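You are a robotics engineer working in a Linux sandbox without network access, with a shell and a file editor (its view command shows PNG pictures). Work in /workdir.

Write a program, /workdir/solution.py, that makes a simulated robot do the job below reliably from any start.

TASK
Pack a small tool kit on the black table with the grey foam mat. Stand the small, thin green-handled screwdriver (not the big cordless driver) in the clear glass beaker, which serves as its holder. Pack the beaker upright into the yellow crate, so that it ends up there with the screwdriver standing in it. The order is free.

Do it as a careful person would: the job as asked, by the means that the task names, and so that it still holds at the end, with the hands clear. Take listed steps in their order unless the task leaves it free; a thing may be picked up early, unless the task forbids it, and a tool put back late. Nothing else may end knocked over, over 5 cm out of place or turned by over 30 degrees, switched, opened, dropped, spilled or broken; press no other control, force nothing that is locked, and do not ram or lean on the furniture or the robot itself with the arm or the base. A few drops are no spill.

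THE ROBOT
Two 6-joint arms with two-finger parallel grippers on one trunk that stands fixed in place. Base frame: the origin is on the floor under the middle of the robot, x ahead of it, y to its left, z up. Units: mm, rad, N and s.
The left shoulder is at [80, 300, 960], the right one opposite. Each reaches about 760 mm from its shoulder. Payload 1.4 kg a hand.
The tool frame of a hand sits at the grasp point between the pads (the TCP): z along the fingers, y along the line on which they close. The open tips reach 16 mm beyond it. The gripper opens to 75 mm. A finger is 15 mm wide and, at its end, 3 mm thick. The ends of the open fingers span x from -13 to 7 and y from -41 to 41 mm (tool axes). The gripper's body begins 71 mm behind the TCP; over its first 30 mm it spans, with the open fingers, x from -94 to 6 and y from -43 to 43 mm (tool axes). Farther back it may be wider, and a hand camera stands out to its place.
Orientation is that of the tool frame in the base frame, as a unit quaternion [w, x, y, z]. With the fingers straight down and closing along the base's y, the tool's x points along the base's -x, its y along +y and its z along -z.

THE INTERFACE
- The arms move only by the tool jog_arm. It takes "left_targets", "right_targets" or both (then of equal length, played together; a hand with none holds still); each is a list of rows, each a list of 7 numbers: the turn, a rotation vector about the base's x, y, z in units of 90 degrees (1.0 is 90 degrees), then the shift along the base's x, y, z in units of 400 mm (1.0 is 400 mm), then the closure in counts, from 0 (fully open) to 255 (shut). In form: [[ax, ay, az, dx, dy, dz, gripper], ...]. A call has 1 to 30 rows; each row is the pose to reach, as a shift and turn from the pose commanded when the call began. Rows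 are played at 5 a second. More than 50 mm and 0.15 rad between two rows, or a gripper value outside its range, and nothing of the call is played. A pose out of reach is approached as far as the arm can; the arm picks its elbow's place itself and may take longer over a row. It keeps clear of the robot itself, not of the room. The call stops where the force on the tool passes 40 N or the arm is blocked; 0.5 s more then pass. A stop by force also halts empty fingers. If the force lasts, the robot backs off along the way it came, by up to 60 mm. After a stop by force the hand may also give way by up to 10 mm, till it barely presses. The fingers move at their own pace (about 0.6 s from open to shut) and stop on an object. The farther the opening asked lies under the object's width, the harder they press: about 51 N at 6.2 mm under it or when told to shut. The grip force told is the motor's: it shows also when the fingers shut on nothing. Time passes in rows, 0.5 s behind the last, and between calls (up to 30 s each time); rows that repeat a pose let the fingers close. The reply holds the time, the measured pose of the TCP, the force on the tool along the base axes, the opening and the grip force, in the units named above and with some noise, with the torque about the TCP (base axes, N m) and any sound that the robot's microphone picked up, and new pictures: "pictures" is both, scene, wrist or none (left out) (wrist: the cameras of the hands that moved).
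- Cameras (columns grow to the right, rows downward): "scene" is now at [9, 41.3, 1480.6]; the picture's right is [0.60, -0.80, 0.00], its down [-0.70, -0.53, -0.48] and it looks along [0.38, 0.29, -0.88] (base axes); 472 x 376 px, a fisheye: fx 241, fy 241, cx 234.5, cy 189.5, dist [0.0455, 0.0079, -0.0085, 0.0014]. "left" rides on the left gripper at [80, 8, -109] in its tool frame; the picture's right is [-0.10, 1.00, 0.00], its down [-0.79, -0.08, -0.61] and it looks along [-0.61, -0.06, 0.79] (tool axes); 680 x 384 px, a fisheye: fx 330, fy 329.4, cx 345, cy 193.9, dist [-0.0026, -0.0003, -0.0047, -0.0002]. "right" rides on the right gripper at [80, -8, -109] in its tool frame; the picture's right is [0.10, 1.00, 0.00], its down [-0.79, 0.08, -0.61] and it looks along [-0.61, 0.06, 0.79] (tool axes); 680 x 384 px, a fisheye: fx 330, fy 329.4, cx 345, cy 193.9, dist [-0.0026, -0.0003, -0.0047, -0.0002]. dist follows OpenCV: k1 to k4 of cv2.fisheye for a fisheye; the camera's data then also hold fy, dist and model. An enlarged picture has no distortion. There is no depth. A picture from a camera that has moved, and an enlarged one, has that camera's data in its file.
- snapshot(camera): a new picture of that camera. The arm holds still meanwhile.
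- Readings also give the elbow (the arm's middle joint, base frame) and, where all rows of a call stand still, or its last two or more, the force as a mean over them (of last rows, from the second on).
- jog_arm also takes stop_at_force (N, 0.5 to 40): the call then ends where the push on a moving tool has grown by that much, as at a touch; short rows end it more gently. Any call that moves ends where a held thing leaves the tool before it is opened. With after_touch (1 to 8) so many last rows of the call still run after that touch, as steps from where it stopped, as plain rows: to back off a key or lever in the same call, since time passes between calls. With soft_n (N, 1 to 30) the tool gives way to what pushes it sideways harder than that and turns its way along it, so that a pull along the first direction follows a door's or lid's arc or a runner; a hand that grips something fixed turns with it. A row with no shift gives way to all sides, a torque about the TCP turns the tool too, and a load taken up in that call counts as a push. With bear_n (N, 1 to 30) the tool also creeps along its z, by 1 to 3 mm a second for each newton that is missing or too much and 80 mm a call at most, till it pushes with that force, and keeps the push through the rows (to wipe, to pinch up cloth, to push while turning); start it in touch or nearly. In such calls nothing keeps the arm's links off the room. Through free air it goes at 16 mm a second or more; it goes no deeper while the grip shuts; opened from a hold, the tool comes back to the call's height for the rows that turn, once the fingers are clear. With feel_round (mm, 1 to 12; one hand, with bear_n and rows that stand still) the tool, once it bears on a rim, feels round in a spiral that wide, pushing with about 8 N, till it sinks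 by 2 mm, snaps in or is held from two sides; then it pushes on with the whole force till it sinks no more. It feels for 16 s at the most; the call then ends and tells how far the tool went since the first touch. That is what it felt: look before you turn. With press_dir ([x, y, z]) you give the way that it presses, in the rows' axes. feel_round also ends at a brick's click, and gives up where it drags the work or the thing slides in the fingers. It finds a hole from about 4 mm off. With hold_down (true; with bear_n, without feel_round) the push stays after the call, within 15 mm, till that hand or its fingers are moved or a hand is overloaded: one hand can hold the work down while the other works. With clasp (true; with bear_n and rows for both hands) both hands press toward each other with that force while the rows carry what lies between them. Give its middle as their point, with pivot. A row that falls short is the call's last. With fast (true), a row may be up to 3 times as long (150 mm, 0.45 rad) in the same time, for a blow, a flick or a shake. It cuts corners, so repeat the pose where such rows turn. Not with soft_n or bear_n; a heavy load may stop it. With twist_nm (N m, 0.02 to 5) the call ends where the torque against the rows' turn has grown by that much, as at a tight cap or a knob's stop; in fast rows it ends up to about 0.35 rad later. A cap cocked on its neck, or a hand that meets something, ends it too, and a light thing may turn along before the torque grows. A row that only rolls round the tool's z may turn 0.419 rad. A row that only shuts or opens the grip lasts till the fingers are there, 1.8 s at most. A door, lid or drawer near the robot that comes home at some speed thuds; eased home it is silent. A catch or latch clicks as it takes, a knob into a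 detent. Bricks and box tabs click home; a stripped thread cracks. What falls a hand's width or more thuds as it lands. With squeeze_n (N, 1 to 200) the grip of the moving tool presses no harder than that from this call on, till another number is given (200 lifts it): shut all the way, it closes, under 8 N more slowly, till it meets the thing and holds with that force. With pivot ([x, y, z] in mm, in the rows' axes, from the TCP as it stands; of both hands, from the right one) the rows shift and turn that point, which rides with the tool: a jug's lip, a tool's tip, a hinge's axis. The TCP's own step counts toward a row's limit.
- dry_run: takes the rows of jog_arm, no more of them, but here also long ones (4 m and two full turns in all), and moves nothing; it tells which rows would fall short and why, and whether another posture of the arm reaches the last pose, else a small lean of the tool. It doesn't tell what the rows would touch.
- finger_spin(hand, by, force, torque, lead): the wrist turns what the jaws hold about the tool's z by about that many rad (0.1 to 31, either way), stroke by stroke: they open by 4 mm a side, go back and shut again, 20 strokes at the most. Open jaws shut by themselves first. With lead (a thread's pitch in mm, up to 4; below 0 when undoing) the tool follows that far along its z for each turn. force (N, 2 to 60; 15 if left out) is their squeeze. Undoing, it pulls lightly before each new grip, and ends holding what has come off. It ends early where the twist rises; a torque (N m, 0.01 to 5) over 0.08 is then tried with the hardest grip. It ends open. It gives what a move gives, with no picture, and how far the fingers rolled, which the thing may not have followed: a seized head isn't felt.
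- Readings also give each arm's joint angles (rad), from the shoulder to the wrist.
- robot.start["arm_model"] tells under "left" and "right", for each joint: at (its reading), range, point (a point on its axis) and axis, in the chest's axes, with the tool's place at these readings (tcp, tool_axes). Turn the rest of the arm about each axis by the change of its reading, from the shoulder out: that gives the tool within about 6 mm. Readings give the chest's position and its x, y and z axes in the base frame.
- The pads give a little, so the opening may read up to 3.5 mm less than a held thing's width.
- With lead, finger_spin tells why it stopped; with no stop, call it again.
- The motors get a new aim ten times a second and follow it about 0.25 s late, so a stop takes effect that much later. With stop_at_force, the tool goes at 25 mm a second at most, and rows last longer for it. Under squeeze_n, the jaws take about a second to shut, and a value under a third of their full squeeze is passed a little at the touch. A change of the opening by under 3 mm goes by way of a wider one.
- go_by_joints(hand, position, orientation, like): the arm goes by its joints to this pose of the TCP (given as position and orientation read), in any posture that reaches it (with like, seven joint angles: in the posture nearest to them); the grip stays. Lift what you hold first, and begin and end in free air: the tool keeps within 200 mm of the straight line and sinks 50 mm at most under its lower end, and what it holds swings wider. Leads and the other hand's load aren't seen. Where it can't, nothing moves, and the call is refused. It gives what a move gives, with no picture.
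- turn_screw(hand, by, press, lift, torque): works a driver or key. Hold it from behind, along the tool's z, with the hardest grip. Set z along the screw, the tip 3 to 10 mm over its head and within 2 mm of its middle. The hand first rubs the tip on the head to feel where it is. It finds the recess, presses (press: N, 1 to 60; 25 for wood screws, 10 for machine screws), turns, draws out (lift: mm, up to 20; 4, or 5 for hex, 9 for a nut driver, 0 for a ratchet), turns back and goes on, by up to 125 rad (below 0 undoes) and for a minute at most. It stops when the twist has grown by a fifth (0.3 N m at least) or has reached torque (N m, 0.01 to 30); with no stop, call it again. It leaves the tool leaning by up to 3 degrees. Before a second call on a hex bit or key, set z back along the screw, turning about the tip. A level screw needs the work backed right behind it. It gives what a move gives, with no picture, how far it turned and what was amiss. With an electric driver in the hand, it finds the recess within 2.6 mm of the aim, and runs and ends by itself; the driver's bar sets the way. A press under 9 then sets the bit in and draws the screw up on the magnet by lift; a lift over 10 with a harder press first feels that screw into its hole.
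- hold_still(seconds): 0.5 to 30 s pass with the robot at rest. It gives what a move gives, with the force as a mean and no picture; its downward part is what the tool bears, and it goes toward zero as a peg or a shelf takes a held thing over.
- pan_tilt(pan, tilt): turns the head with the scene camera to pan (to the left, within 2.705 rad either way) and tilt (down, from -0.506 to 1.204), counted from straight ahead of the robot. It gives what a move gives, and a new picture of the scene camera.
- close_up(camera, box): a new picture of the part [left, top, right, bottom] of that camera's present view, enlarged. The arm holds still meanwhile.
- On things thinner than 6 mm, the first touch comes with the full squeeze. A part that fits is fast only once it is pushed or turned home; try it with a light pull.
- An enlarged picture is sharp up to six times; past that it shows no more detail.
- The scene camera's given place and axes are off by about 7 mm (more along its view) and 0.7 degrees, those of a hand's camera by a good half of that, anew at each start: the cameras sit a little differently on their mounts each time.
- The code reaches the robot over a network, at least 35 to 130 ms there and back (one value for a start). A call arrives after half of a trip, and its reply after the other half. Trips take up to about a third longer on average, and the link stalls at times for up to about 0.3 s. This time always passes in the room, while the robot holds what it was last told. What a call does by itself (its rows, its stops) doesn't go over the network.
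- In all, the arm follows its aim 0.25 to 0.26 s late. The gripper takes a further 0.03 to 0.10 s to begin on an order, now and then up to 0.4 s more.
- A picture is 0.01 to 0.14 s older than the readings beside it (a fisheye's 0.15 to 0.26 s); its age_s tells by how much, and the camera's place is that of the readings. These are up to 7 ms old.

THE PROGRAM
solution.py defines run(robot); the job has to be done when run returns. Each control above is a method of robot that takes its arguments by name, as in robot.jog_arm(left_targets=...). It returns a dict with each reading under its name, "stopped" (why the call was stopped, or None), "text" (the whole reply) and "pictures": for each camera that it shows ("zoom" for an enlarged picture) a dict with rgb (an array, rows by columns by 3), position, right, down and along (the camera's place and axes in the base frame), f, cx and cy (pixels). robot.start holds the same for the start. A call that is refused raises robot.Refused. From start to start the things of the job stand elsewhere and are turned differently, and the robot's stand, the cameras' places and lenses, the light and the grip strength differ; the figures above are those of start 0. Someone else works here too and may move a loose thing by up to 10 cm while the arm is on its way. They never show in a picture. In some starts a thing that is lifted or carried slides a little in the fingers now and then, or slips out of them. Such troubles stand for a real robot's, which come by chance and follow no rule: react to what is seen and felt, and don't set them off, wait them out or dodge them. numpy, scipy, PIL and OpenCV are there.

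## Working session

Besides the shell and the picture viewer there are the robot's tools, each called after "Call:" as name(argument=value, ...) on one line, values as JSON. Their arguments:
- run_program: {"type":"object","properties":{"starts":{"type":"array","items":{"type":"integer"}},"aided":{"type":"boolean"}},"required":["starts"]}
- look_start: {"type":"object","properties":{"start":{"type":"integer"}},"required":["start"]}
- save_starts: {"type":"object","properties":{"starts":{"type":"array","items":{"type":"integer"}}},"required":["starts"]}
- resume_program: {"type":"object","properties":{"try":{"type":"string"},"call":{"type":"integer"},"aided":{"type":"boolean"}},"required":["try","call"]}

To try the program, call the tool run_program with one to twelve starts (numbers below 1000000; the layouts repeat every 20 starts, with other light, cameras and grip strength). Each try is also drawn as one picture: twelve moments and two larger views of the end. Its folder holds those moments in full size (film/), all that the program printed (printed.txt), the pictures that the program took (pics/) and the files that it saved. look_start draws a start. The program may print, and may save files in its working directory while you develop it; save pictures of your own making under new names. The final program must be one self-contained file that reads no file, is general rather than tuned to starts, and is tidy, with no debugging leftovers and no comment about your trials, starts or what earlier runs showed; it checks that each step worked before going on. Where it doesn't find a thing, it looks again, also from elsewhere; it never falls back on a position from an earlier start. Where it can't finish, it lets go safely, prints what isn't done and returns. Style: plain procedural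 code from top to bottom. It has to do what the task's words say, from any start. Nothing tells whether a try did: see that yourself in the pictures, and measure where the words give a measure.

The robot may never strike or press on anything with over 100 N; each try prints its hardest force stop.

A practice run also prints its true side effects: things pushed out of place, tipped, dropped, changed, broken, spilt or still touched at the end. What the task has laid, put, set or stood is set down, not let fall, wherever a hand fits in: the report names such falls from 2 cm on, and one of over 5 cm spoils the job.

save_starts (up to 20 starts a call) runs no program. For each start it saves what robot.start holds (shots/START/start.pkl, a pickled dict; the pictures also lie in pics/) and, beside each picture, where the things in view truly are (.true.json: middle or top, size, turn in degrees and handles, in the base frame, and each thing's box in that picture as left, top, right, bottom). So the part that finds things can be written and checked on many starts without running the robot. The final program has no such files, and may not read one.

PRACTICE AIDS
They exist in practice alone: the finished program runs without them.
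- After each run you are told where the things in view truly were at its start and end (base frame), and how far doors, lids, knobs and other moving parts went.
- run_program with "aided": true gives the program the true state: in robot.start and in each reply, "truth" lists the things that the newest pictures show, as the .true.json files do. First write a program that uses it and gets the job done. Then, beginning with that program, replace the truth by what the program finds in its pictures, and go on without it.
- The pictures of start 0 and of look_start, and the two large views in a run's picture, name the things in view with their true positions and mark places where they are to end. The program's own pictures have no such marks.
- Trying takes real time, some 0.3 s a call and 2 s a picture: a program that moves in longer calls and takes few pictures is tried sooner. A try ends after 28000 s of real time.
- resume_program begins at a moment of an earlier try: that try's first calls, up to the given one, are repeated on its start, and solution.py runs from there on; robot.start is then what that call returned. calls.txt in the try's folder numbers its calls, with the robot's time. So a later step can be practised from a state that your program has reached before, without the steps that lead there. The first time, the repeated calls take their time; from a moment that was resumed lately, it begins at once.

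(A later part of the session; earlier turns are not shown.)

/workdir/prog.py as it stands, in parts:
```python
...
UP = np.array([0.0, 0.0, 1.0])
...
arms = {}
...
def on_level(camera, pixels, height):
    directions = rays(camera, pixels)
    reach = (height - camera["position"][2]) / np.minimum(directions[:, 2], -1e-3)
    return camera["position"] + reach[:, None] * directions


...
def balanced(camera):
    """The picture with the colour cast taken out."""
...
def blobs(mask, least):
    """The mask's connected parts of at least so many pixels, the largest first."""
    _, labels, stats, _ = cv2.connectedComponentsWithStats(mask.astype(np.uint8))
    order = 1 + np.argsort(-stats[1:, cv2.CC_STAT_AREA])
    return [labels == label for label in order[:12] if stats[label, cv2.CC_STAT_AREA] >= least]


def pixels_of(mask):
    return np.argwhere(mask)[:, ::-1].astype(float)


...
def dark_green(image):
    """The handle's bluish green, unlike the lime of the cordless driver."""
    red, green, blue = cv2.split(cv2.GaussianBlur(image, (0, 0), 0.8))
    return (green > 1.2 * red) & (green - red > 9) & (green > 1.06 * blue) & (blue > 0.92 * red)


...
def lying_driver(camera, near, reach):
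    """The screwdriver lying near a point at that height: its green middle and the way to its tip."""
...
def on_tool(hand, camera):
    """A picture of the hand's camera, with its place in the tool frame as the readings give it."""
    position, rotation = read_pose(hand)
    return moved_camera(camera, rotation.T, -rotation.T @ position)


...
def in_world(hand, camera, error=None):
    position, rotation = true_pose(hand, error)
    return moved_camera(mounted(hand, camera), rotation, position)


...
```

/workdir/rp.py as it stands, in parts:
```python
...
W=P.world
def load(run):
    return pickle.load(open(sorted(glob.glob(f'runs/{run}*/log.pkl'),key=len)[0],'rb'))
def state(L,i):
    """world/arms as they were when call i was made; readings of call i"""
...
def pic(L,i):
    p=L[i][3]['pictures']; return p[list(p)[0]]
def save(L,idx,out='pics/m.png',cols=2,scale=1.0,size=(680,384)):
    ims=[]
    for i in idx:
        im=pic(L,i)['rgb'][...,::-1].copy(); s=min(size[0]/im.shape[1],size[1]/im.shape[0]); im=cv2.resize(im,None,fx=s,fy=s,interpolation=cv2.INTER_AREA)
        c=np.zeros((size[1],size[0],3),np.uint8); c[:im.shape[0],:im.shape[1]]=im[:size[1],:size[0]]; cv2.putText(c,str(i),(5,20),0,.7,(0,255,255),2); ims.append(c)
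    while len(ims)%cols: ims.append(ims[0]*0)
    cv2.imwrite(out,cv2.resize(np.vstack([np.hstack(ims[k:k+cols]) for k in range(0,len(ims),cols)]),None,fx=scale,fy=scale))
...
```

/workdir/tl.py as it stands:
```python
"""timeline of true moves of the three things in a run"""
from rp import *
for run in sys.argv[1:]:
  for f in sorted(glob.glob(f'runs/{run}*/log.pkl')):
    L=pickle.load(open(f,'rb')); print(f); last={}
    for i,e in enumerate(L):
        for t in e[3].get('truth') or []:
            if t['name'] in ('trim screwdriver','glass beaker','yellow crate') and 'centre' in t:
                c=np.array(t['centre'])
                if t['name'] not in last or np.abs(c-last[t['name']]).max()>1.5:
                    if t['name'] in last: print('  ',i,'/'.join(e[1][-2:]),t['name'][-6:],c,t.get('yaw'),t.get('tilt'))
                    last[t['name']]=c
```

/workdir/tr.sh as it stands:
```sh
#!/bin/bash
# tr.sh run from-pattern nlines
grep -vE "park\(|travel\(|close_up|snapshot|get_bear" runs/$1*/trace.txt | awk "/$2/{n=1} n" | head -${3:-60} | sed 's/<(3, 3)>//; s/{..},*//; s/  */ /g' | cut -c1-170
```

```bash
cd /workdir && python3 tl.py 014_start224 | sed -n 8,22p; grep -n "left the tool" -B7 -A22 runs/014_start224/trace.txt | grep -vE "park\(|travel\(|close_up|snapshot" | sed 's/<(3, 3)>//; s/{..},*//; s/  */ /g' | cut -c1-150 | tail -26; echo; grep -E "plan_driver|lying_driver|find_driver|map_table" runs/014_start238/trace.txt | sed 's/{..},*//; s/  */ /g' | cut -c1-170 | head -24
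```

```text
   87 hover/travel beaker [ 639.  -39. 1020.] -5.0 10
   88 hover/travel beaker [ 602.  107. 1033.] 26.0 14
   90 work/set_beaker beaker [607. 110. 956.] 26.0 7
   91 set_beaker/touch_down beaker [609. 110. 930.] 26.0 2
   94 set_beaker/let_go beaker [611. 109. 930.] 26.0 0
   112 work/take_driver driver [662. 228. 894.] 162.0 28
   113 hover/travel driver [662. 229. 987.] 162.0 27
   114 hover/travel driver [ 513.  201. 1021.] 73.0 11
   115 hover/settle driver [ 508.  198. 1016.] 73.0 11
   116 work/lay_driver driver [511. 196. 926.] 72.0 2
   117 lay_driver/touch_down driver [507. 197. 887.] 72.0 3
   119 lay_driver/let_go driver [511. 195. 886.] 72.0 30
   144 work/take_driver driver [515. 196. 886.] 75.0 30
   163 work/travel driver [ 519.  193. 1005.] 76.0 15
   164 work/travel driver [ 526.  261. 1019.] 83.0 14
354- 212.6 settle(,left,[0.58,0.68,0.94,1.43,2.18,-1.29],3.00) => None
355- 213.8 #137 jog l n=3 d=[1.1,-2.,-7.5] -> [492.1,163.7,1036.2] F=[-0.3, 0.6, 0.5] w=26.7 g=0.0 
356- 213.8 check_crate() => None
358- 216.0 #139 jog l n=8 d=[3.8,-3.4,-80.9] -> [495.4,160.8,954.3] F=[-3.4, 2.5, -0.2] w=26.7 g=0.0 
360- 216.0 sight_crate(left,) => True err [-0.3 -0.3 0.2 -0.9 -0.4 1.2] [-7.8 -2.9 4.8] tcp [-6.5 -2.1 5.1]
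361- 216.0 lying_driver([501.8,188.7,901.9],22.00) => ([506.8,188.6,901.9],[0.3,0.95,0.])
362- 216.0 settle(,left,[0.58,0.97,0.83,1.5,2.18,-1.27]) => None
363- 217.7 #141 jog l n=4 d=[4.4,-3.1,-16.1] -> [500.6,160.5,934.7] F=[1.1, -1.6, 1.9] w=26.7 g=0.0 
364- 217.7 touch_down(,left,[498.4,162.1,912.5],) => 3.85
365- 219.5 #142 jog l n=6 d=[-1.9,1.4,-19.1] -> [498.,162.1,917.2] F=[-4.4, 3.8, -0.8] w=26.7 g=0.0 
366- 220.6 #143 jog l n=3 d=[0.,0.,-3.5] -> [498.8,161.3,916.3] F=[-0.7, 1.4, 1.0] w=26.7 g=0.0 
367: 222.7 #144 jog l n=3 d=[0.,0.,0.] -> [498.8,162.9,917.7] F=[-0.5, -0.2, 0.6] w=0.0 g=45.0 stopped in row 1 (left hand): the held thing left the t
368- 222.7 work() !! injected put back 2
371- 225.3 #145 jog l n=10 d=[-2.3,1.5,114.8] -> [496.6,164.6,1024.8] F=[-0.7, 0.4, -3.1] w=0.0 g=45.2 
372- 230.7 #146 jog l n=24 d=[-293.5,134.1,-4.7] -> [205.5,296.4,1028.7] F=[1.3, -2.2, 1.9] w=0.0 g=44.9 
374- 230.7 refind_crate() => True [607.6 106.4 895.4] 0.1
377- 230.7 map_table() => None edge [539.6 105.9 895.4] yaw 0 strip 90.0 sides (np.float64(-360.4738700696145), np.float64(305.6312179926115))
378- 230.7 find_beaker() => [608.1,105.4,899.4]
379- 230.7 beaker_near(,[607.6,106.4,899.4],42) => ([608.1,105.4,899.4],0.78)
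381- 230.7 driver_stands_in_beaker() => False
383- 230.7 find_driver(,) => ([511.8,190.,893.9],[0.28,0.96,0.])
385- 230.7 lying_driver([512.6,190.9,893.9],25) => ([511.8,190.,893.9],[0.28,0.96,0.])
386- 230.7 take_driver() => left
387- 230.7 plan_driver() => (left,(1.00,-0.42,0.21,24.00),None)
388- 230.7 get_bearings(,left) => None
389- 233.7 #152 jog l n=3 d=[0.,0.,0.] -> [205.4,296.9,1028.6] F=[1.3, -2.2, 1.6] w=27.0 g=0.1 

 12.1 map_table() => None edge [333.9 422.6 894.2] yaw 44 strip 86.0 sides (np.float64(-359.7145691123989), np.float64(212.07043624987276))
 68.0 map_table() => None edge [336.7 425.4 894.2] yaw 44 strip 90.0 sides (np.float64(-359.8691966610341), np.float64(217.59374939723446))
 107.4 map_table() => None edge [337.2 425.1 894.2] yaw 45 strip 94.0 sides (np.float64(-360.5892464248403), np.float64(162.9705129849126))
 112.8 lying_driver([376.8,464.7,900.7],300) => ([341.5,588.1,900.7],[-0.87,-0.49,0.])
 112.8 plan_driver() !! the screwdriver is out of reach
 116.7 map_table() => None edge [337.2 425.1 894.2] yaw 45 strip 94.0 sides (np.float64(-360.57734865080073), np.float64(203.7413153384335))
 122.1 lying_driver([376.8,464.7,900.7],300) => ([340.9,587.9,900.7],[-0.87,-0.48,0.])
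 122.1 plan_driver() => (left,(1.00,0.00,-0.10,10.00),([358.8,346.9,892.7],[-0.41,0.91,0.],0.00)) [2.3s]
 132.1 lying_driver([340.9,587.9,900.7],22.00) => ([341.6,588.3,900.7],[-0.87,-0.48,0.])
 162.5 map_table() => None edge [337.2 425.1 894.2] yaw 45 strip 94.0 sides (np.float64(-360.5852198674712), np.float64(212.21701738688824))
 162.5 find_driver(,) => ([360.4,352.1,892.7],[-0.39,0.92,0.])
 162.5 lying_driver([360.5,353.2,892.7],25) => ([360.4,352.1,892.7],[-0.39,0.92,0.])
 162.5 plan_driver() => (left,(1.00,-0.63,0.00,24.00),None)
 173.1 lying_driver([360.4,352.1,892.7],22.00) => ([360.5,352.8,892.7],[-0.42,0.91,0.])
 206.4 map_table() => None edge [337.2 425.1 894.2] yaw 45 strip 94.0 sides (np.float64(-360.580502637893), np.float64(163.38060399262886))
 206.4 find_driver(,) => ([363.7,351.9,892.7],[-0.4,0.92,0.])
 206.4 lying_driver([364.,353.,892.7],25) => ([363.7,351.9,892.7],[-0.4,0.92,0.])
 206.4 plan_driver() => (left,(1.00,-0.63,0.00,24.00),None)
 217.0 lying_driver([363.7,351.9,892.7],22.00) => ([363.7,352.4,892.7],[-0.41,0.91,0.])
 234.7 map_table() => None edge [337.2 425.1 894.2] yaw 45 strip 94.0 sides (np.float64(-362.6635778514304), np.float64(157.02711244745043))
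 234.7 find_driver(,) => ([388.1,347.3,892.7],[-0.76,-0.65,0.])
 234.7 lying_driver([388.,347.1,892.7],25) => ([388.1,347.3,892.7],[-0.76,-0.65,0.])
 234.7 plan_driver() => (left,(1.00,0.79,0.10,-6.00),([438.,281.8,892.7],[-0.41,0.91,0.],0.00))
 245.1 lying_driver([388.1,347.3,892.7],22.00) => None
```

```bash
cd /workdir && python3 tl.py 014_start224 | tail -14; python3 - <<'E'
from rp import *
L=load('014_start238')
idx=[i for i,e in enumerate(L) if e[0]=='snapshot' and e[1][-1]=='take_driver']
print(idx); save(L,[idx[1],idx[3]])
E
```

```text
   193 work/let_go driver [504. 212. 886.] 40.0 90
   212 hover/travel driver [505. 211. 999.] 39.0 82
   213 hover/travel driver [ 503.  211. 1019.] 39.0 80
   214 hover/travel driver [ 504.  113. 1024.] 77.0 70
   215 work/lay_driver driver [506. 113. 925.] 78.0 84
   216 lay_driver/touch_down driver [504. 114. 890.] 78.0 88
   217 lay_driver/touch_down driver [504. 114. 888.] 78.0 88
   219 lay_driver/let_go driver [504. 114. 886.] 78.0 90
   235 work/take_driver driver [506. 115. 887.] 78.0 107
   236 hover/travel driver [ 507.  113. 1001.] 76.0 94
   237 hover/travel driver [ 595.   80. 1039.] 33.0 88
   241 work/insert_driver driver [598.  78. 982.] 151.0 92
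   243 work/insert_driver driver [600.  78. 945.] 154.0 93
   244 insert_driver/let_go driver [608.  76. 943.] 161.0 100
[85, 109, 135, 154, 166, 178, 190]
```

View /workdir/pics/m.png

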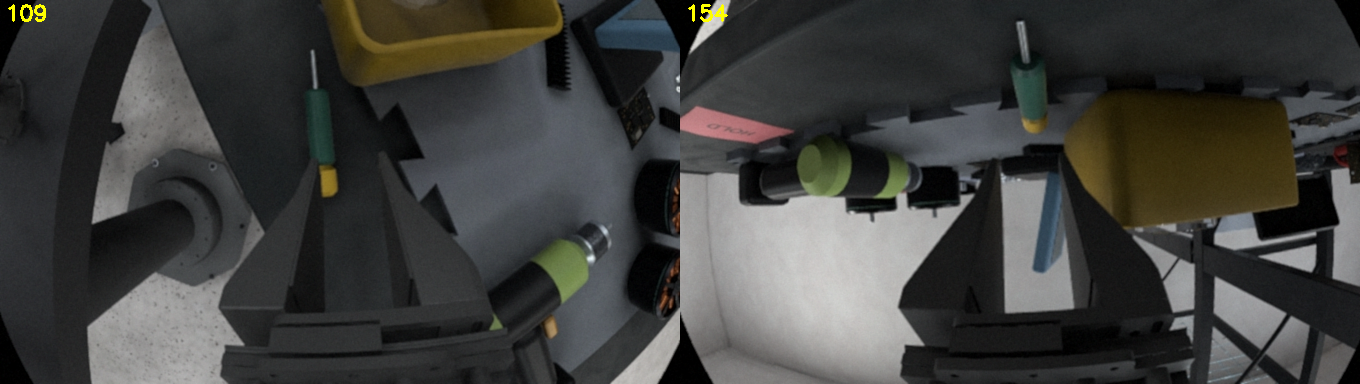

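```bash
cd /workdir && python3 tl.py 014_start224 | sed -n 22,36p; ./tr.sh 014_start224 ' #164 ' 14
```

```text
   164 work/travel driver [ 526.  261. 1019.] 83.0 14
   165 hover/travel driver [ 518.  197. 1020.] 75.0 14
   166 put_back/touch_down driver [519. 195. 899.] 76.0 28
   167 put_back/touch_down driver [519. 195. 895.] 76.0 28
   168 put_back/touch_down driver [519. 195. 892.] 76.0 28
   169 put_back/touch_down driver [520. 195. 889.] 76.0 28
   170 put_back/touch_down driver [520. 195. 886.] 76.0 28
   184 work/take_driver beaker [597.  82. 930.] 25.0 0
   190 work/take_driver driver [524. 195. 887.] 76.0 38
   191 work/travel driver [ 525.  194. 1004.] 76.0 27
   192 work/travel driver [ 525.  194. 1014.] 76.0 26
   193 work/let_go driver [504. 212. 886.] 40.0 90
   212 hover/travel driver [505. 211. 999.] 39.0 82
   213 hover/travel driver [ 503.  211. 1019.] 39.0 80
   214 hover/travel driver [ 504.  113. 1024.] 77.0 70
 254.4 #164 jog l n=6 d=[12.9,69.2,14.1] -> [513.3,234.6,1040.5] F=[-2.1, 0.9, -2.1] w=12.6 g=29.9 
 254.4 put_back(,left) => None
 254.4 hover(,left,[0.53,0.77,1.22,1.08,2.04,-1.28]) => None
 256.0 #165 jog l n=5 d=[-12.2,-67.1,-0.1] -> [501.2,170.,1041.] F=[-1.5, 2.3, -1.4] w=12.6 g=29.1 
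 256.0 settle(,left,[0.53,0.47,1.22,1.08,2.04,-1.28],3.00) => None
 256.0 touch_down(,left,[503.2,166.1,906.9],) => -0.30
 262.4 #166 jog l n=29 d=[2.,-4.,-130.3] -> [505.1,165.1,919.4] F=[-1.5, 0.9, 0.6] w=12.6 g=29.5 
 263.5 #167 jog l n=3 d=[0.,0.,-3.5] -> [505.4,164.9,916.3] F=[0.5, -0.4, 1.2] w=12.6 g=29.3 
 264.7 #168 jog l n=3 d=[0.,0.,-3.5] -> [505.4,165.,913.2] F=[-0.7, 1.0, 1.9] w=12.6 g=29.7 
 265.9 #169 jog l n=3 d=[0.,0.,-3.5] -> [505.5,164.8,910.] F=[0.0, 0.2, 1.4] w=12.6 g=29.4 
 267.0 #170 jog l n=3 d=[0.,0.,-3.5] -> [505.5,164.4,906.9] F=[1.1, -0.1, 2.3] w=12.6 g=29.0 
 268.1 #171 jog l n=3 d=[0.,0.,-3.5] -> [505.6,164.5,906.6] F=[0.9, -1.1, 3.1] w=12.6 g=29.2 
 268.1 let_go(,left,27.00) => None
 269.5 #172 jog l n=3 d=[0.,0.,0.] -> [509.2,163.4,909.] F=[-0.5, 0.1, 2.7] w=27.5 g=0.2 
```

```bash
cd /workdir && grep -A14 " #181 " runs/014_start224/trace.txt | sed 's/<(3, 3)>//; s/{..},*//; s/  */ /g' | cut -c1-150; python3 - <<'E'
from rp import *
from prog import *
L=load('014_start224')
for i in range(170,187):
    t=[t['centre'] for t in L[i][3].get('truth',[]) if t['name']=='glass beaker']; print(i,L[i][0],t,end='; ')
L=load('014_start238'); state(L,154); P.arms['left'].update({k:L[155][5]['left'][k] for k in('error','mount')}); cam=in_world('left',on_tool('left',pic(L,154)))
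print(); print(W['driver'], cam['position'])
g=pixels_of(blobs(dark_green(balanced(cam)),50)[0])
for dz in (0,3,6): 
    p=on_level(cam,g,W['driver'][0][2]+dz); print(dz,p.mean(0),np.ptp(p@W['driver'][1]), lying_driver(cam,W['driver'][0]+dz*UP,22))
E
```

```text
 284.9 #181 jog l n=22 d=[299.3,-129.7,13.7] -> [498.6,168.,1038.9] F=[-2.7, 2.6, -1.3] w=27.5 g=0.1 
 284.9 settle(,left,[0.52,0.47,1.23,1.06,2.03,-1.33],3.00) => None
 286.0 #182 jog l n=3 d=[6.26,-0.31,1.32] -> [504.2,167.4,1040.5] F=[-5.4, 2.2, -1.5] w=27.5 g=0.1 
 286.0 check_crate() => None
 286.0 #183 close_up scene 
 288.4 #184 jog l n=9 d=[5.5,-2.4,-93.2] -> [512.9,165.,952.7] F=[-1.2, 1.2, 0.5] w=27.5 g=0.0 
 288.4 #185 snapshot left ['taken']
 288.4 sight_crate(left,) => True err [-0.3 -0.3 0.3 -1.1 -0.4 0.7] [-9. -3.5 5.9] tcp [-6.7 -3.6 6.5]
 288.4 lying_driver([516.7,189.1,893.9],22.00) => ([516.5,188.7,893.9],[0.24,0.97,0.])
 288.4 settle(,left,[0.52,0.75,1.18,1.1,2.04,-1.29]) => None
 290.0 #186 jog l n=4 d=[-2.9,0.8,-23.4] -> [508.5,165.6,924.] F=[-3.5, 2.2, -0.3] w=27.5 g=0.1 
 291.2 #187 jog l n=3 d=[0.91,-0.87,4.63] -> [510.3,164.4,929.2] F=[-3.9, 2.0, -1.5] w=27.5 g=0.0 
 291.2 touch_down(,left,[507.1,166.,904.5],) => 5.28
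 293.1 #188 jog l n=7 d=[-2.9,1.4,-21.5] -> [509.1,164.2,910.7] F=[-0.5, 0.8, 0.7] w=27.5 g=0.1 
 294.3 #189 jog l n=3 d=[0.,0.,-3.5] -> [510.1,163.9,909.8] F=[-0.1, -0.7, 1.0] w=27.5 g=0.0 
170 jog_arm [[611.0, 109.0, 929.0]]; 171 jog_arm [[611.0, 109.0, 929.0]]; 172 jog_arm [[611.0, 109.0, 929.0]]; 173 jog_arm [[611.0, 109.0, 929.0]]; 174 jog_arm [[611.0, 109.0, 929.0]]; 175 close_up [[611.0, 109.0, 929.0]]; 176 close_up [[611.0, 109.0, 929.0]]; 177 close_up [[611.0, 109.0, 929.0]]; 178 close_up [[611.0, 109.0, 929.0]]; 179 close_up [[611.0, 109.0, 929.0]]; 180 jog_arm [[611.0, 109.0, 929.0]]; 181 jog_arm [[611.0, 109.0, 929.0]]; 182 jog_arm [[611.0, 109.0, 929.0]]; 183 close_up [[611.0, 109.0, 929.0]]; 184 jog_arm [[597.0, 82.0, 930.0]]; 185 snapshot [[597.0, 82.0, 930.0]]; 186 jog_arm [[597.0, 82.0, 930.0]]; 
(array([388.1, 347.3, 892.7]), array([-0.8, -0.6,  0. ])) [277.2 253.6 949.1]
0 [395.9 353.6 892.7] 97.1432529592899 None
3 [389.6 348.3 895.7] 91.97606954115167 None
6 [383.3 342.9 898.7] 86.80888612301345 None
```

```bash
cd /workdir && cat build.sh && cat src/a_base.py src/b_see.py
```

```text
#!/bin/bash
cd /workdir; cat src/[a-e]_*.py > prog.py
if [ "$1" = dev ]; then cat prog.py src/z_dev.py > solution.py; else cp prog.py solution.py; fi
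python3 -c "import solution"; wc -l prog.py
"""Pack the glass beaker into the yellow crate and stand the small screwdriver in it, tip down.

The scene camera finds the things, and its frame is the working frame. The crate, whose shape is
known, is the landmark by which a hand's camera tells where that hand truly is. Lengths are in mm.
"""
import cv2
import numpy as np
from scipy.ndimage import map_coordinates
from scipy.optimize import least_squares
from scipy.spatial.transform import Rotation

UP = np.array([0.0, 0.0, 1.0])
HANDS = ("left", "right")

BENCH_HEIGHT = 890.0            # rough; the crate's apparent size gives the mat's real height
MAT_THICKNESS, MAT_LENGTH = 8.0, 672.0
CRATE_HALF = np.array([55.2, 70.1])
CRATE_CORNER, CRATE_HEIGHT, CRATE_WALL = 12.5, 70.0, 4.0
BEAKER_RADIUS, BEAKER_HEIGHT, BEAKER_FLOOR = 30.0, 75.0, 5.0
HANDLE_RADIUS = 6.5
TO_TIP, TO_CAP, TO_END = 46.5, 32.0, 41.5       # from the middle of the screwdriver's green part
END_GRIP = 24.0                 # so far behind that middle it is held when it goes into the beaker
BANKS = np.radians([-12.0, -6.0, 0.0, 6.0, 12.0])
BEAKER_GRIPS = (19.0, 24.0, 29.0)               # how far under its rim the beaker may be held
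SAFE_HEIGHT = 110.0             # over the mat, for everything that travels
FULL_OPENING, CRATE_OPENING, NARROW_OPENING = 75.0, 70.0, 27.0
SQUEEZE, GUARD = 32.0, 24.0     # N: the grip, and the push that ends a descent
ROUNDS = 14
WRIST = np.array([-44.0, 0.0, -170.0])          # in the tool frame

# A finger in the tool frame, y counted from its pad: the corners of its end, and the edges that
# the hand's camera sees against the background.
FINGER_END = np.array([[7.0, 0.0, 12.5], [-7.0, 0.0, 16.0]])
FINGER_EDGES = np.array([[[-7.1, 0.0, 14.9], [-39.9, 0.0, -34.3]],
                         [[1.9, 9.1, -6.4], [6.9, 1.4, 11.8]],
                         [[5.6, 19.1, -42.5], [2.1, 8.2, -6.0]]])

world = {}
arms = {}


class Trouble(Exception):
    """A step did not go as it should."""


def expect(condition, trouble):
    if not condition:
        raise Trouble(trouble)


# ---------------------------------------------------------------- geometry

def turn(vector):
    return Rotation.from_rotvec(vector).as_matrix()


def turn_between(start, end):
    return Rotation.from_matrix(end @ np.swapaxes(start, -1, -2)).as_rotvec()


def unit(vector):
    return vector / (np.linalg.norm(vector, axis=-1, keepdims=True) + 1e-12)


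def heading(yaw):
    return np.stack([np.cos(yaw), np.sin(yaw), np.zeros_like(yaw)], -1)


def azimuth(vector):
    return np.arctan2(vector[..., 1], vector[..., 0])


def apply(rotation, vector):
    return np.einsum("...ij,...j->...i", rotation, vector)


def combinations(*values):
    return [grid.ravel() for grid in np.meshgrid(*values, indexing="ij")]


def attitude(yaw, lean, bank=0.0):
    """Tool axes for fingers that point down, leaning toward the heading yaw, banked about it."""
    x, y, z = np.eye(3)
    yaw, lean, bank = (np.asarray(angle, float)[..., None] for angle in (yaw, lean, bank))
    return turn(yaw * z) @ turn(bank * x) @ turn(-lean * y) @ np.diag([-1.0, 1.0, -1.0])


def circle(radius, count):
    return radius * heading(np.linspace(0, 2 * np.pi, count, endpoint=False))


def crate_points(place, yaw):
    """Points whose convex hull is the crate's outside."""
    angles = (np.arange(4)[:, None] + np.linspace(0, 1, 5)).ravel() * np.pi / 2
    signs = np.repeat([[1, 1], [-1, 1], [-1, -1], [1, -1]], 5, axis=0)
    corners = np.c_[signs * (CRATE_HALF - CRATE_CORNER), np.zeros(20)]
    rings = ((1.2, CRATE_HEIGHT), (0.0, CRATE_HEIGHT - 1.2), (0.2, 5.8), (1.3, 3.3), (3.7, 2.3))
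    points = [corners + (CRATE_CORNER - inset) * heading(angles) + z * UP for inset, z in rings]
    return np.vstack(points) @ turn(yaw * UP).T + place


def crate_floor():
    return world["crate"] + CRATE_WALL * UP


def outside_crate(points):
    """Level distance of points from the crate's outer wall, negative within it."""
    local = np.abs((points - world["crate"]) @ turn(world["crate_yaw"] * UP))[..., :2]
    over = local - (CRATE_HALF - CRATE_CORNER)
    return np.linalg.norm(np.maximum(over, 0), axis=-1) + np.minimum(over.max(-1), 0) - CRATE_CORNER


def finger_points(opening):
    """Points along the edges of the two wedge-shaped fingers, in the tool frame."""
    ends = [[7, 0, 12.5], [7, 3, 12.5], [-7, 0, 16], [-7, 3, 16], [0, 3, 14]]
    roots = [[3, 0, -57], [3, 33, -57], [-56, 0, -57], [-56, 33, -57], [-26, 33, -57]]
    one = np.linspace(ends, roots, 11).reshape(-1, 3) + [0, opening / 2, 0]
    return np.vstack([one, one * [1, -1, 1]])


def hand_points(hand, opening):
    """Points on the fingers, the gripper's body, the wrist and the camera on its stalk."""
    body = np.stack(combinations([-94, -60, -25, 6], [-43, -22, 0, 22, 43], [-71, -101]), -1)
    wrist = np.vstack([circle(45, 8) + WRIST + z * UP for z in (20, -30)])
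    lens = np.array([80.0, 8.0 if hand == "left" else -8.0, -109.0])
    housing = lens + np.stack(combinations([-8, 20], [-13, 13], [-20, 8]), -1)
    stalk = np.linspace(lens + [0, 0, -5], [0, 0, -115], 8)
    return np.vstack([finger_points(opening), body, wrist, housing, stalk])


# ---------------------------------------------------------------- cameras

def project(camera, points):
    offset = np.atleast_2d(points) - camera["position"]
    x, y, z = offset @ camera["right"], offset @ camera["down"], offset @ camera["along"]
    if camera.get("model") == "fisheye":
        radius = np.hypot(x, y) + 1e-9
        angle = np.arctan2(radius, z)
        scale = angle * np.polyval(np.r_[camera["dist"][::-1], 1], angle ** 2) / radius
    else:
        scale = 1 / np.maximum(z, 1e-3)
    return np.stack([camera["f"] * x * scale + camera["cx"],
                     camera.get("fy", camera["f"]) * y * scale + camera["cy"]], -1)


def rays(camera, pixels):
    pixels = np.atleast_2d(pixels)
    x = (pixels[:, 0] - camera["cx"]) / camera["f"]
    y = (pixels[:, 1] - camera["cy"]) / camera.get("fy", camera["f"])
    z = np.ones(len(x))
    if camera.get("model") == "fisheye":
        radius = angle = np.hypot(x, y) + 1e-9
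        for _ in range(6):
            angle = radius / np.polyval(np.r_[camera["dist"][::-1], 1], angle ** 2)
        x, y, z = x / radius * np.sin(angle), y / radius * np.sin(angle), np.cos(angle)
    return unit(np.c_[x, y, z] @ np.array([camera["right"], camera["down"], camera["along"]]))


def on_level(camera, pixels, height):
    directions = rays(camera, pixels)
    reach = (height - camera["position"][2]) / np.minimum(directions[:, 2], -1e-3)
    return camera["position"] + reach[:, None] * directions


def moved_camera(camera, rotation, shift):
    moved = dict(camera, position=rotation @ camera["position"] + shift)
    moved.update({axis: rotation @ camera[axis] for axis in ("right", "down", "along")})
    return moved


def level_grid(middle, half, step):
    span = np.arange(-half, half + step / 2, step)
    x, y = np.meshgrid(span, span, indexing="ij")
    return middle + np.stack([x, y, np.zeros_like(x)], -1)


def sample(camera, image, points, outside=0):
    """The image's values where the camera sees a grid of points."""
    pixels = project(camera, points).astype(np.float32)
    return cv2.remap(image, pixels, None, cv2.INTER_LINEAR, borderValue=outside)


def close_up(robot, name, view, point, half):
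    """An enlarged picture round a point; view is that camera's plain picture."""
    size = np.array(view["rgb"].shape[1::-1])
    middle = np.clip(project(view, point)[0], half, size - half - 1)
    box = [int(edge) for edge in np.r_[middle - half, middle + half]]
    return robot.close_up(camera=name, box=box)["pictures"]["zoom"]


def scene_close_up(robot, point, half):
    return close_up(robot, "scene", world["view"], point, half)


def balanced(camera):
    """The picture with the colour cast taken out."""
    image = camera["rgb"].astype(np.float32)
    pixels = image[::3, ::3].reshape(-1, 3)
    pixels = pixels[(pixels.min(1) > 30) & (pixels.max(1) < 245)]
    tints = pixels / pixels.mean(1, keepdims=True)
    greys = tints[np.abs(tints - 1).max(1) < 0.25]
    return image / np.median(greys, 0) if len(greys) > 100 else image


def log_brightness(camera, blur):
    return np.log(cv2.GaussianBlur(camera["rgb"].astype(np.float32).mean(2), (0, 0), blur) + 12)


def grown(mask, by):
    disc = cv2.getStructuringElement(cv2.MORPH_ELLIPSE, (2 * by + 1, 2 * by + 1))
    return cv2.dilate(mask.astype(np.uint8), disc) > 0


def blobs(mask, least):
    """The mask's connected parts of at least so many pixels, the largest first."""
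    _, labels, stats, _ = cv2.connectedComponentsWithStats(mask.astype(np.uint8))
    order = 1 + np.argsort(-stats[1:, cv2.CC_STAT_AREA])
    return [labels == label for label in order[:12] if stats[label, cv2.CC_STAT_AREA] >= least]


def pixels_of(mask):
    return np.argwhere(mask)[:, ::-1].astype(float)


def silhouette(camera, points):
    mask = np.zeros(camera["rgb"].shape[:2], np.uint8)
    pixels = np.clip(project(camera, points), -3000, 3000)
    cv2.fillConvexPoly(mask, cv2.convexHull(pixels.round().astype(np.int32)), 1)
    return mask > 0


def yellow(image):
    """Yellow, including the paler sheen of walls seen at a slant."""
    red, green, blue = cv2.split(cv2.GaussianBlur(image, (0, 0), 0.8))
    hue = (green > 0.58 * red) & (green < red)
    deep = hue & (blue < 0.5 * green) & (green - blue > 12)
    return hue & (blue < 0.84 * green) & (green - blue > 7) & grown(deep, 12)


def dark_green(image):
    """The handle's bluish green, unlike the lime of the cordless driver."""
    red, green, blue = cv2.split(cv2.GaussianBlur(image, (0, 0), 0.8))
    return (green > 1.2 * red) & (green - red > 9) & (green > 1.06 * blue) & (blue > 0.92 * red)


# ---------------------------------------------------------------- finding the things

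def yellow_outline(camera, hidden=None, least=400):
    """Sub-pixel points on the outline of the picture's yellow parts of at least so many pixels."""
    image = balanced(camera)
    parts = blobs(cv2.morphologyEx(yellow(image).astype(np.uint8), cv2.MORPH_OPEN, np.ones((3, 3))), least)
    if not parts:
        return np.zeros((0, 2))
    mask = np.any([part for part in parts if part.sum() > 0.15 * parts[0].sum()], 0).astype(np.uint8)
    contours = cv2.findContours(mask, cv2.RETR_EXTERNAL, cv2.CHAIN_APPROX_NONE)[0]
    points = np.vstack(contours)[::2, 0]
    usable = np.zeros(mask.shape, bool)
    usable[6:-6, 6:-6] = True
    if hidden is not None:
        usable &= ~hidden
    points = points[usable[points[:, 1], points[:, 0]]]
    slope = np.dstack(np.gradient(cv2.GaussianBlur(mask.astype(np.float32), (0, 0), 2.5))[::-1])
    outward = -unit(slope[points[:, 1], points[:, 0]])
    chroma = cv2.GaussianBlur(image[..., :2].mean(2) - image[..., 2], (0, 0), 0.6)
    steps = np.arange(-3.5, 3.6, 0.5)
    across = points[:, None] + steps[:, None] * outward[:, None]
    fall = np.maximum(-np.diff(map_coordinates(chroma, [across[..., 1], across[..., 0]], order=1)), 0) ** 2
    return points + (fall @ (steps[:-1] + 0.25) / (fall.sum(1) + 1e-9))[:, None] * outward


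def outline_gaps(camera, pixels, points):
    """How many pixels each given pixel lies outside the silhouette of the points' convex hull."""
    sights = unit(points - camera["position"])
    middle = unit(sights.mean(0))
    side = unit(np.cross(middle, camera["down"]))
    flat = np.c_[sights @ side, sights @ np.cross(middle, side)] / np.maximum(sights @ middle, 0.05)[:, None]
    hull = sights[cv2.convexHull(flat.astype(np.float32), returnPoints=False)[:, 0]]
    normals = unit(np.cross(hull, np.roll(hull, -1, 0)))
    normals *= -np.sign(normals @ middle)[:, None]
    return (rays(camera, pixels) @ normals.T).max(1) * camera["f"]


def softened(gaps, scale):
    """Residuals in which outliers count little."""
    return np.sign(gaps) * scale * np.sqrt(np.log1p((gaps / scale) ** 2))


def fit_crate(camera, height, height_doubt):
    """The crate's place and yaw in a close-up, and the number of outline points that agree."""
    outline = yellow_outline(camera)
    if len(outline) < 60:
        return None, None, 0
    middle = on_level(camera, outline.mean(0), height + CRATE_HEIGHT / 2)[0]

    def residuals(x, scale):
        gaps = outline_gaps(camera, outline, crate_points(x[:3], x[3]))
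        return np.r_[softened(gaps, scale), (x[2] - height) / height_doubt]

    fits = []
    for yaw in np.radians([0, 45, 90, 135]):
        x = np.r_[middle[:2], height, yaw]
        for scale in (8.0, 2.5, 0.8):
            x = least_squares(residuals, x, args=(scale,), x_scale=[1, 1, 1, 0.02], max_nfev=30).x
        fits.append((x[:3], x[3], int(np.sum(np.abs(residuals(x, 100.0)) < 1.5))))
    return max(fits, key=lambda fit: fit[2])


def find_crate(robot):
    """Turn the head to the crate and measure it; the head is left there."""
    for pan in (0.3, -0.5, 1.0):
        wide = robot.pan_tilt(pan=pan, tilt=0.85)["pictures"]["scene"]
        places = [on_level(wide, pixels_of(part).mean(0), BENCH_HEIGHT + CRATE_HEIGHT / 2)[0]
                  for part in blobs(yellow(balanced(wide)), 150)]
        for place in [place for place in places if np.hypot(*place[:2]) < 1000][:3]:
            sight = place - wide["position"]
            tilt = min(1.15, np.arctan2(-sight[2], np.hypot(*sight[:2])))
            world["view"] = robot.pan_tilt(pan=float(azimuth(sight)), tilt=float(tilt))["pictures"]["scene"]
            crate, yaw, agreeing = fit_crate(scene_close_up(robot, place, 45), BENCH_HEIGHT, 20.0)
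            if agreeing > 150:
                world.update(crate=crate, crate_yaw=yaw, mat=crate[2])
                return True
    return False


def check_crate(robot):
    """Make sure that what the scene camera sees of the crate lies where the crate was measured."""
    camera = scene_close_up(robot, world["crate"] + 35 * UP, 48)
    outline = yellow_outline(camera, least=1500)
    if len(outline) > 60:
        gaps = outline_gaps(camera, outline, crate_points(world["crate"], world["crate_yaw"]))
        expect(np.mean(gaps > 6) < 0.2, "the crate was moved")


def refind_crate(robot):
    """Measure the crate anew with the head as it stands."""
    for half in (48, 75):
        crate, yaw, agreeing = fit_crate(scene_close_up(robot, world["crate"] + 35 * UP, half), world["mat"], 0.05)
        if agreeing > 6000 / half:
            world.update(crate=crate, crate_yaw=yaw)
            return True
    return False


def find_strip(grid, shade):
    """The mat's near edge as a point and the heading inward of it, and the bare table's width before it.

    shade is 1 where the top view is light, -1 where it is dark and 0 elsewhere."""
    offset = grid[shade != 0] - world["crate"]
    shade = shade[shade != 0]
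    best = (-np.inf,)
    for yaw in azimuth(world["crate"]) + np.radians(np.arange(-60, 60, 0.5)):
        bands = np.floor((offset @ heading(yaw) + 400) / 4).astype(int)
        inside = (bands >= 0) & (bands < 120)
        profile = np.convolve(np.bincount(bands[inside], shade[inside], 120), np.ones(3))[2:-2]
        mat, table = combinations(np.arange(40, 100), np.arange(14, 36))
        steps = profile[mat + 4] - profile[mat - 3] + profile[mat - table - 3] - profile[mat - table]
        best = max(best, (steps.max(), yaw, 4.0 * mat[steps.argmax()] - 400, 4.0 * table[steps.argmax()]))
    _, yaw, depth, width = best
    return world["crate"] + depth * heading(yaw), yaw, width - 26      # the table's front face shows too


def map_table(camera):
    """Find the mat's edges and the bare strip before it, and bound the height of the clutter."""
    step = 3.0
    grid = level_grid(world["crate"], 420.0, step)
    top = sample(camera, balanced(camera), grid)
    light = cv2.medianBlur(top.mean(2), 3)
    neutral = (np.ptp(top, axis=2) < 0.2 * light + 6) & (light > 0)
    plain = neutral & (cv2.morphologyEx(light, cv2.MORPH_GRADIENT, np.ones((3, 3))) < 0.25 * light + 6)
    mat_light = np.percentile(light[plain & (np.abs(outside_crate(grid) - 70) < 60)], 75)
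    dark = light < 0.62 * mat_light
    grey = plain & ~dark & (light < 1.3 * mat_light)
    world["edge"], world["edge_yaw"], world["strip_width"] = find_strip(grid, neutral * np.where(dark, -1, 1))
    inward, along = table_place(grid)
    parts = blobs(grey & (inward > 10) & (inward < 250), 150)
    mat = np.any([part for part in parts if outside_crate(grid[part]).min() < 80] or [grey], 0)
    first, last = np.percentile(along[mat], [0.3, 99.7])
    first, last = world["sides"] = first, min(last, first + MAT_LENGTH)
    on_mat = (inward > 22) & (along > first + 10) & (along < last - 10)
    on_strip = (inward < -8) & (inward > -world["strip_width"])
    on_teeth = (inward >= -8) & (inward <= 22)

    taken = (on_mat & ~grey) | (on_strip & ~(neutral & dark)) | (on_teeth & ~neutral) | yellow(top)
    taken = cv2.morphologyEx(taken.astype(np.uint8), cv2.MORPH_OPEN, np.ones((3, 3))) > 0
    eye, standing, heights = camera["position"], taken.copy(), np.zeros(light.shape, np.float32)
    for height in range(5, 55, 5):
        heights[standing] = height
        behind = eye + (grid - eye) * (eye[2] - world["mat"]) / (eye[2] - world["mat"] - height)
        index = np.clip(np.round((behind - grid[0, 0])[..., :2] / step).astype(int), 0, len(grid) - 1)
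        standing &= taken[index[..., 0], index[..., 1]]
    heights[outside_crate(grid) < 8] = 0
    world.update(clutter=cv2.dilate(heights, np.ones((5, 5))), map_corner=grid[0, 0], map_step=step)


def table_place(points):
    """Points as (distance inward of the mat's near edge, distance along it)."""
    offset = points - world["edge"]
    return offset @ heading(world["edge_yaw"]), offset @ heading(world["edge_yaw"] + np.pi / 2)


def from_table_place(inward, along):
    return world["edge"] + np.multiply.outer(inward, heading(world["edge_yaw"])) \
        + np.multiply.outer(along, heading(world["edge_yaw"] + np.pi / 2))


def ground_under(point):
    if outside_crate(point) < 0:
        return world["mat"] + CRATE_WALL
    return world["mat"] - (MAT_THICKNESS if table_place(point)[0] < 0 else 0.0)


def clutter_at(points):
    index = np.round((points - world["map_corner"])[..., :2] / world["map_step"]).astype(int)
    index = np.clip(index, 0, len(world["clutter"]) - 1)
    return world["clutter"][index[..., 0], index[..., 1]]


def ring_scores(camera, middle, half, step, radius, angles):
    """For a level grid of centres, the share of a circle's arc that shows as a thin dark line."""
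    sight = middle - camera["position"]
    stretch = np.linalg.norm(sight) / max(abs(sight[2]), 1.0)
    top = sample(camera, log_brightness(camera, 0.6), level_grid(middle, half + radius + 14, step))
    size, mid = level_grid(middle, half, step).shape[:2], (len(top) - 1) / 2
    total = np.zeros(size, np.float32)
    for angle in angles:
        out, round_ = heading(angle), heading(angle + np.pi / 2)
        off = angle - azimuth(sight)
        gap = min(12.0, 1.9 * np.hypot(stretch * np.cos(off), np.sin(off)))
        inner, line, outer = (
            sum(cv2.getRectSubPix(top, size, tuple(mid + (reach * out + slide * round_)[1::-1] / step))
                for slide in (-1.2, 0.0, 1.2)) / 3
            for reach in (radius - gap, radius, radius + gap))
        total += np.clip((np.minimum(inner, outer) - line) / 0.06, -0.3, 1.0)
    return total / len(angles)


def beaker_candidates(camera, middle, half, step, count):
    """The likeliest places of the beaker's foot near middle, scored by its rim and its floor's far edge."""
    rim = ring_scores(camera, middle + BEAKER_HEIGHT * UP, half, step, BEAKER_RADIUS - 1.2,
                      np.linspace(0, 2 * np.pi, 72, endpoint=False))
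    floor = ring_scores(camera, middle + BEAKER_FLOOR * UP, half, step, BEAKER_RADIUS - 3,
                        azimuth(middle - camera["position"]) + np.linspace(-1.2, 1.2, 30))
    scores = 0.6 * rim + 0.4 * cv2.dilate(floor, np.ones((2 * int(2.5 / step) + 1,) * 2))
    places, found = level_grid(middle, half, step), []
    for _ in range(count):
        index = np.unravel_index(scores.argmax(), scores.shape)
        found.append((places[index], float(scores[index])))
        scores[np.linalg.norm(places - places[index], axis=-1) < 20] = -1
    return found


def beaker_near(robot, foot, reach):
    """The beaker's foot and its score in a narrow close-up of the scene camera."""
    return beaker_candidates(scene_close_up(robot, foot + 45 * UP, 36), foot, reach, 0.5, 1)[0]


def find_beaker(robot):
    """The middle of the standing beaker's foot, or None."""
    foot, score = beaker_near(robot, crate_floor(), 42)
    if score > 0.35 and outside_crate(foot) < 4 - BEAKER_RADIUS:
        return foot
    best = (None, 0.36)
    for aside in (0, -200, 200):
        middle = world["crate"] + aside * heading(world["edge_yaw"] + np.pi / 2)
        for rough, _ in beaker_candidates(scene_close_up(robot, middle + 45 * UP, 75), middle, 250, 1.0, 3):
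            rough[2] = ground_under(rough)
            best = max(best, beaker_near(robot, rough, 14), key=lambda candidate: candidate[1])
            if best[1] > 0.5:
                return best[0]
    return best[0]


def beaker_outlined(camera, foot):
    """How well the edges in a near picture follow the rim and the walls of a beaker within 8 mm of foot."""
    sight = (camera["position"] - foot) * [1, 1, 0]
    graze = azimuth(sight) + np.array([1, -1]) * np.arccos(BEAKER_RADIUS / max(np.linalg.norm(sight), 40))
    rim = circle(BEAKER_RADIUS - 1, 48)
    walls = ((BEAKER_RADIUS - 1) * heading(graze)[:, None] + np.linspace(12, 72, 16)[:, None] * UP).reshape(-1, 3)
    shifts = np.stack(combinations(np.arange(-8, 9), np.arange(-8, 9), np.arange(-4, 5)), -1)
    points = foot + np.vstack([rim + BEAKER_HEIGHT * UP, walls]) + shifts[:, None]
    pixels = project(camera, points)
    ways = project(camera, points + 0.1 * np.vstack([np.cross(UP, unit(rim)), np.tile(UP, (32, 1))])) - pixels
    down, right = np.gradient(log_brightness(camera, 0.7))
    total, cosine, sine = (cv2.remap(cv2.GaussianBlur(part, (0, 0), 1.2), pixels.astype(np.float32), None, cv2.INTER_LINEAR)
                           for part in (down ** 2 + right ** 2, down ** 2 - right ** 2, -2 * down * right))
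    aligned = (cosine * np.cos(2 * azimuth(ways)) + sine * np.sin(2 * azimuth(ways))) / (total + 3e-4)
    parts = zip((0.6, 0.2, 0.2), (30, 5, 5), np.split(aligned, [48, 64], 1), np.split(total > 0, [48, 64], 1))
    return sum(weight * part.sum(1) / np.maximum(seen.sum(1), least) for weight, least, part, seen in parts).max()


def lying_driver(camera, near, reach):
    """The screwdriver lying near a point at that height: its green middle and the way to its tip."""
    step = 0.75
    grid = level_grid(near, reach + 50, step)
    top = sample(camera, balanced(camera), grid)
    gold = yellow(top)
    for part in blobs(dark_green(top), 180 / step ** 2):
        points = grid[part]
        middle = points.mean(0)
        spread, axes = np.linalg.eigh(np.cov(points[:, :2].T))
        if np.linalg.norm(middle - near) > reach or not 30 < np.sqrt(12 * spread[1]) < 70:
            continue
        axis = np.r_[axes[:, 1], 0]
        ends = [gold[np.linalg.norm(grid - (middle + sign * TO_CAP * axis), axis=-1) < 6].mean() for sign in (1, -1)]
        if max(ends) > 0.3:
            return middle, axis * (1 if ends[1] > ends[0] else -1)
    return None


def find_driver(robot, wide):
    """The lying screwdriver, looked for in a wide close-up and measured in a narrow one."""
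    for part in blobs(dark_green(balanced(wide)), 25)[:4]:
        pixel = pixels_of(part).mean(0)
        rough = on_level(wide, pixel, world["mat"] + HANDLE_RADIUS)[0]
        rough = on_level(wide, pixel, ground_under(rough) + HANDLE_RADIUS)[0]
        driver = lying_driver(scene_close_up(robot, rough, 34), rough, 25)
        if driver is not None:
            return driver
    return None


def driver_stands_in_beaker(robot):
    """Whether the green that shows in the beaker is a handle that leans on the rim with its tip on the floor."""
    foot = world["beaker"]
    camera = scene_close_up(robot, foot + 50 * UP, 30)
    glass = np.vstack([circle(BEAKER_RADIUS + 10, 24) + foot + z * UP for z in (0, BEAKER_HEIGHT + 10)])
    green = pixels_of(dark_green(balanced(camera)) & silhouette(camera, glass))
    if len(green) < 60:
        return False
    tips = np.vstack([circle(8, 5), circle(17, 10), circle(25, 16)]) + foot + BEAKER_FLOOR * UP
    rests = circle(21, 24) + foot + BEAKER_HEIGHT * UP
    tip, rest = combinations(np.arange(len(tips)), np.arange(len(rests)))
    lengths = TO_TIP + np.linspace(-19, 19, 8)
    handles = tips[tip, None] + lengths[:, None] * unit(rests[rest] - tips[tip])[:, None]
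    sights = rays(camera, green[::len(green) // 60])
    gaps = np.linalg.norm(np.cross((handles - camera["position"])[:, :, None], sights), axis=-1).min(1)
    return np.mean(gaps < HANDLE_RADIUS + 2, axis=1).max() > 0.85
```

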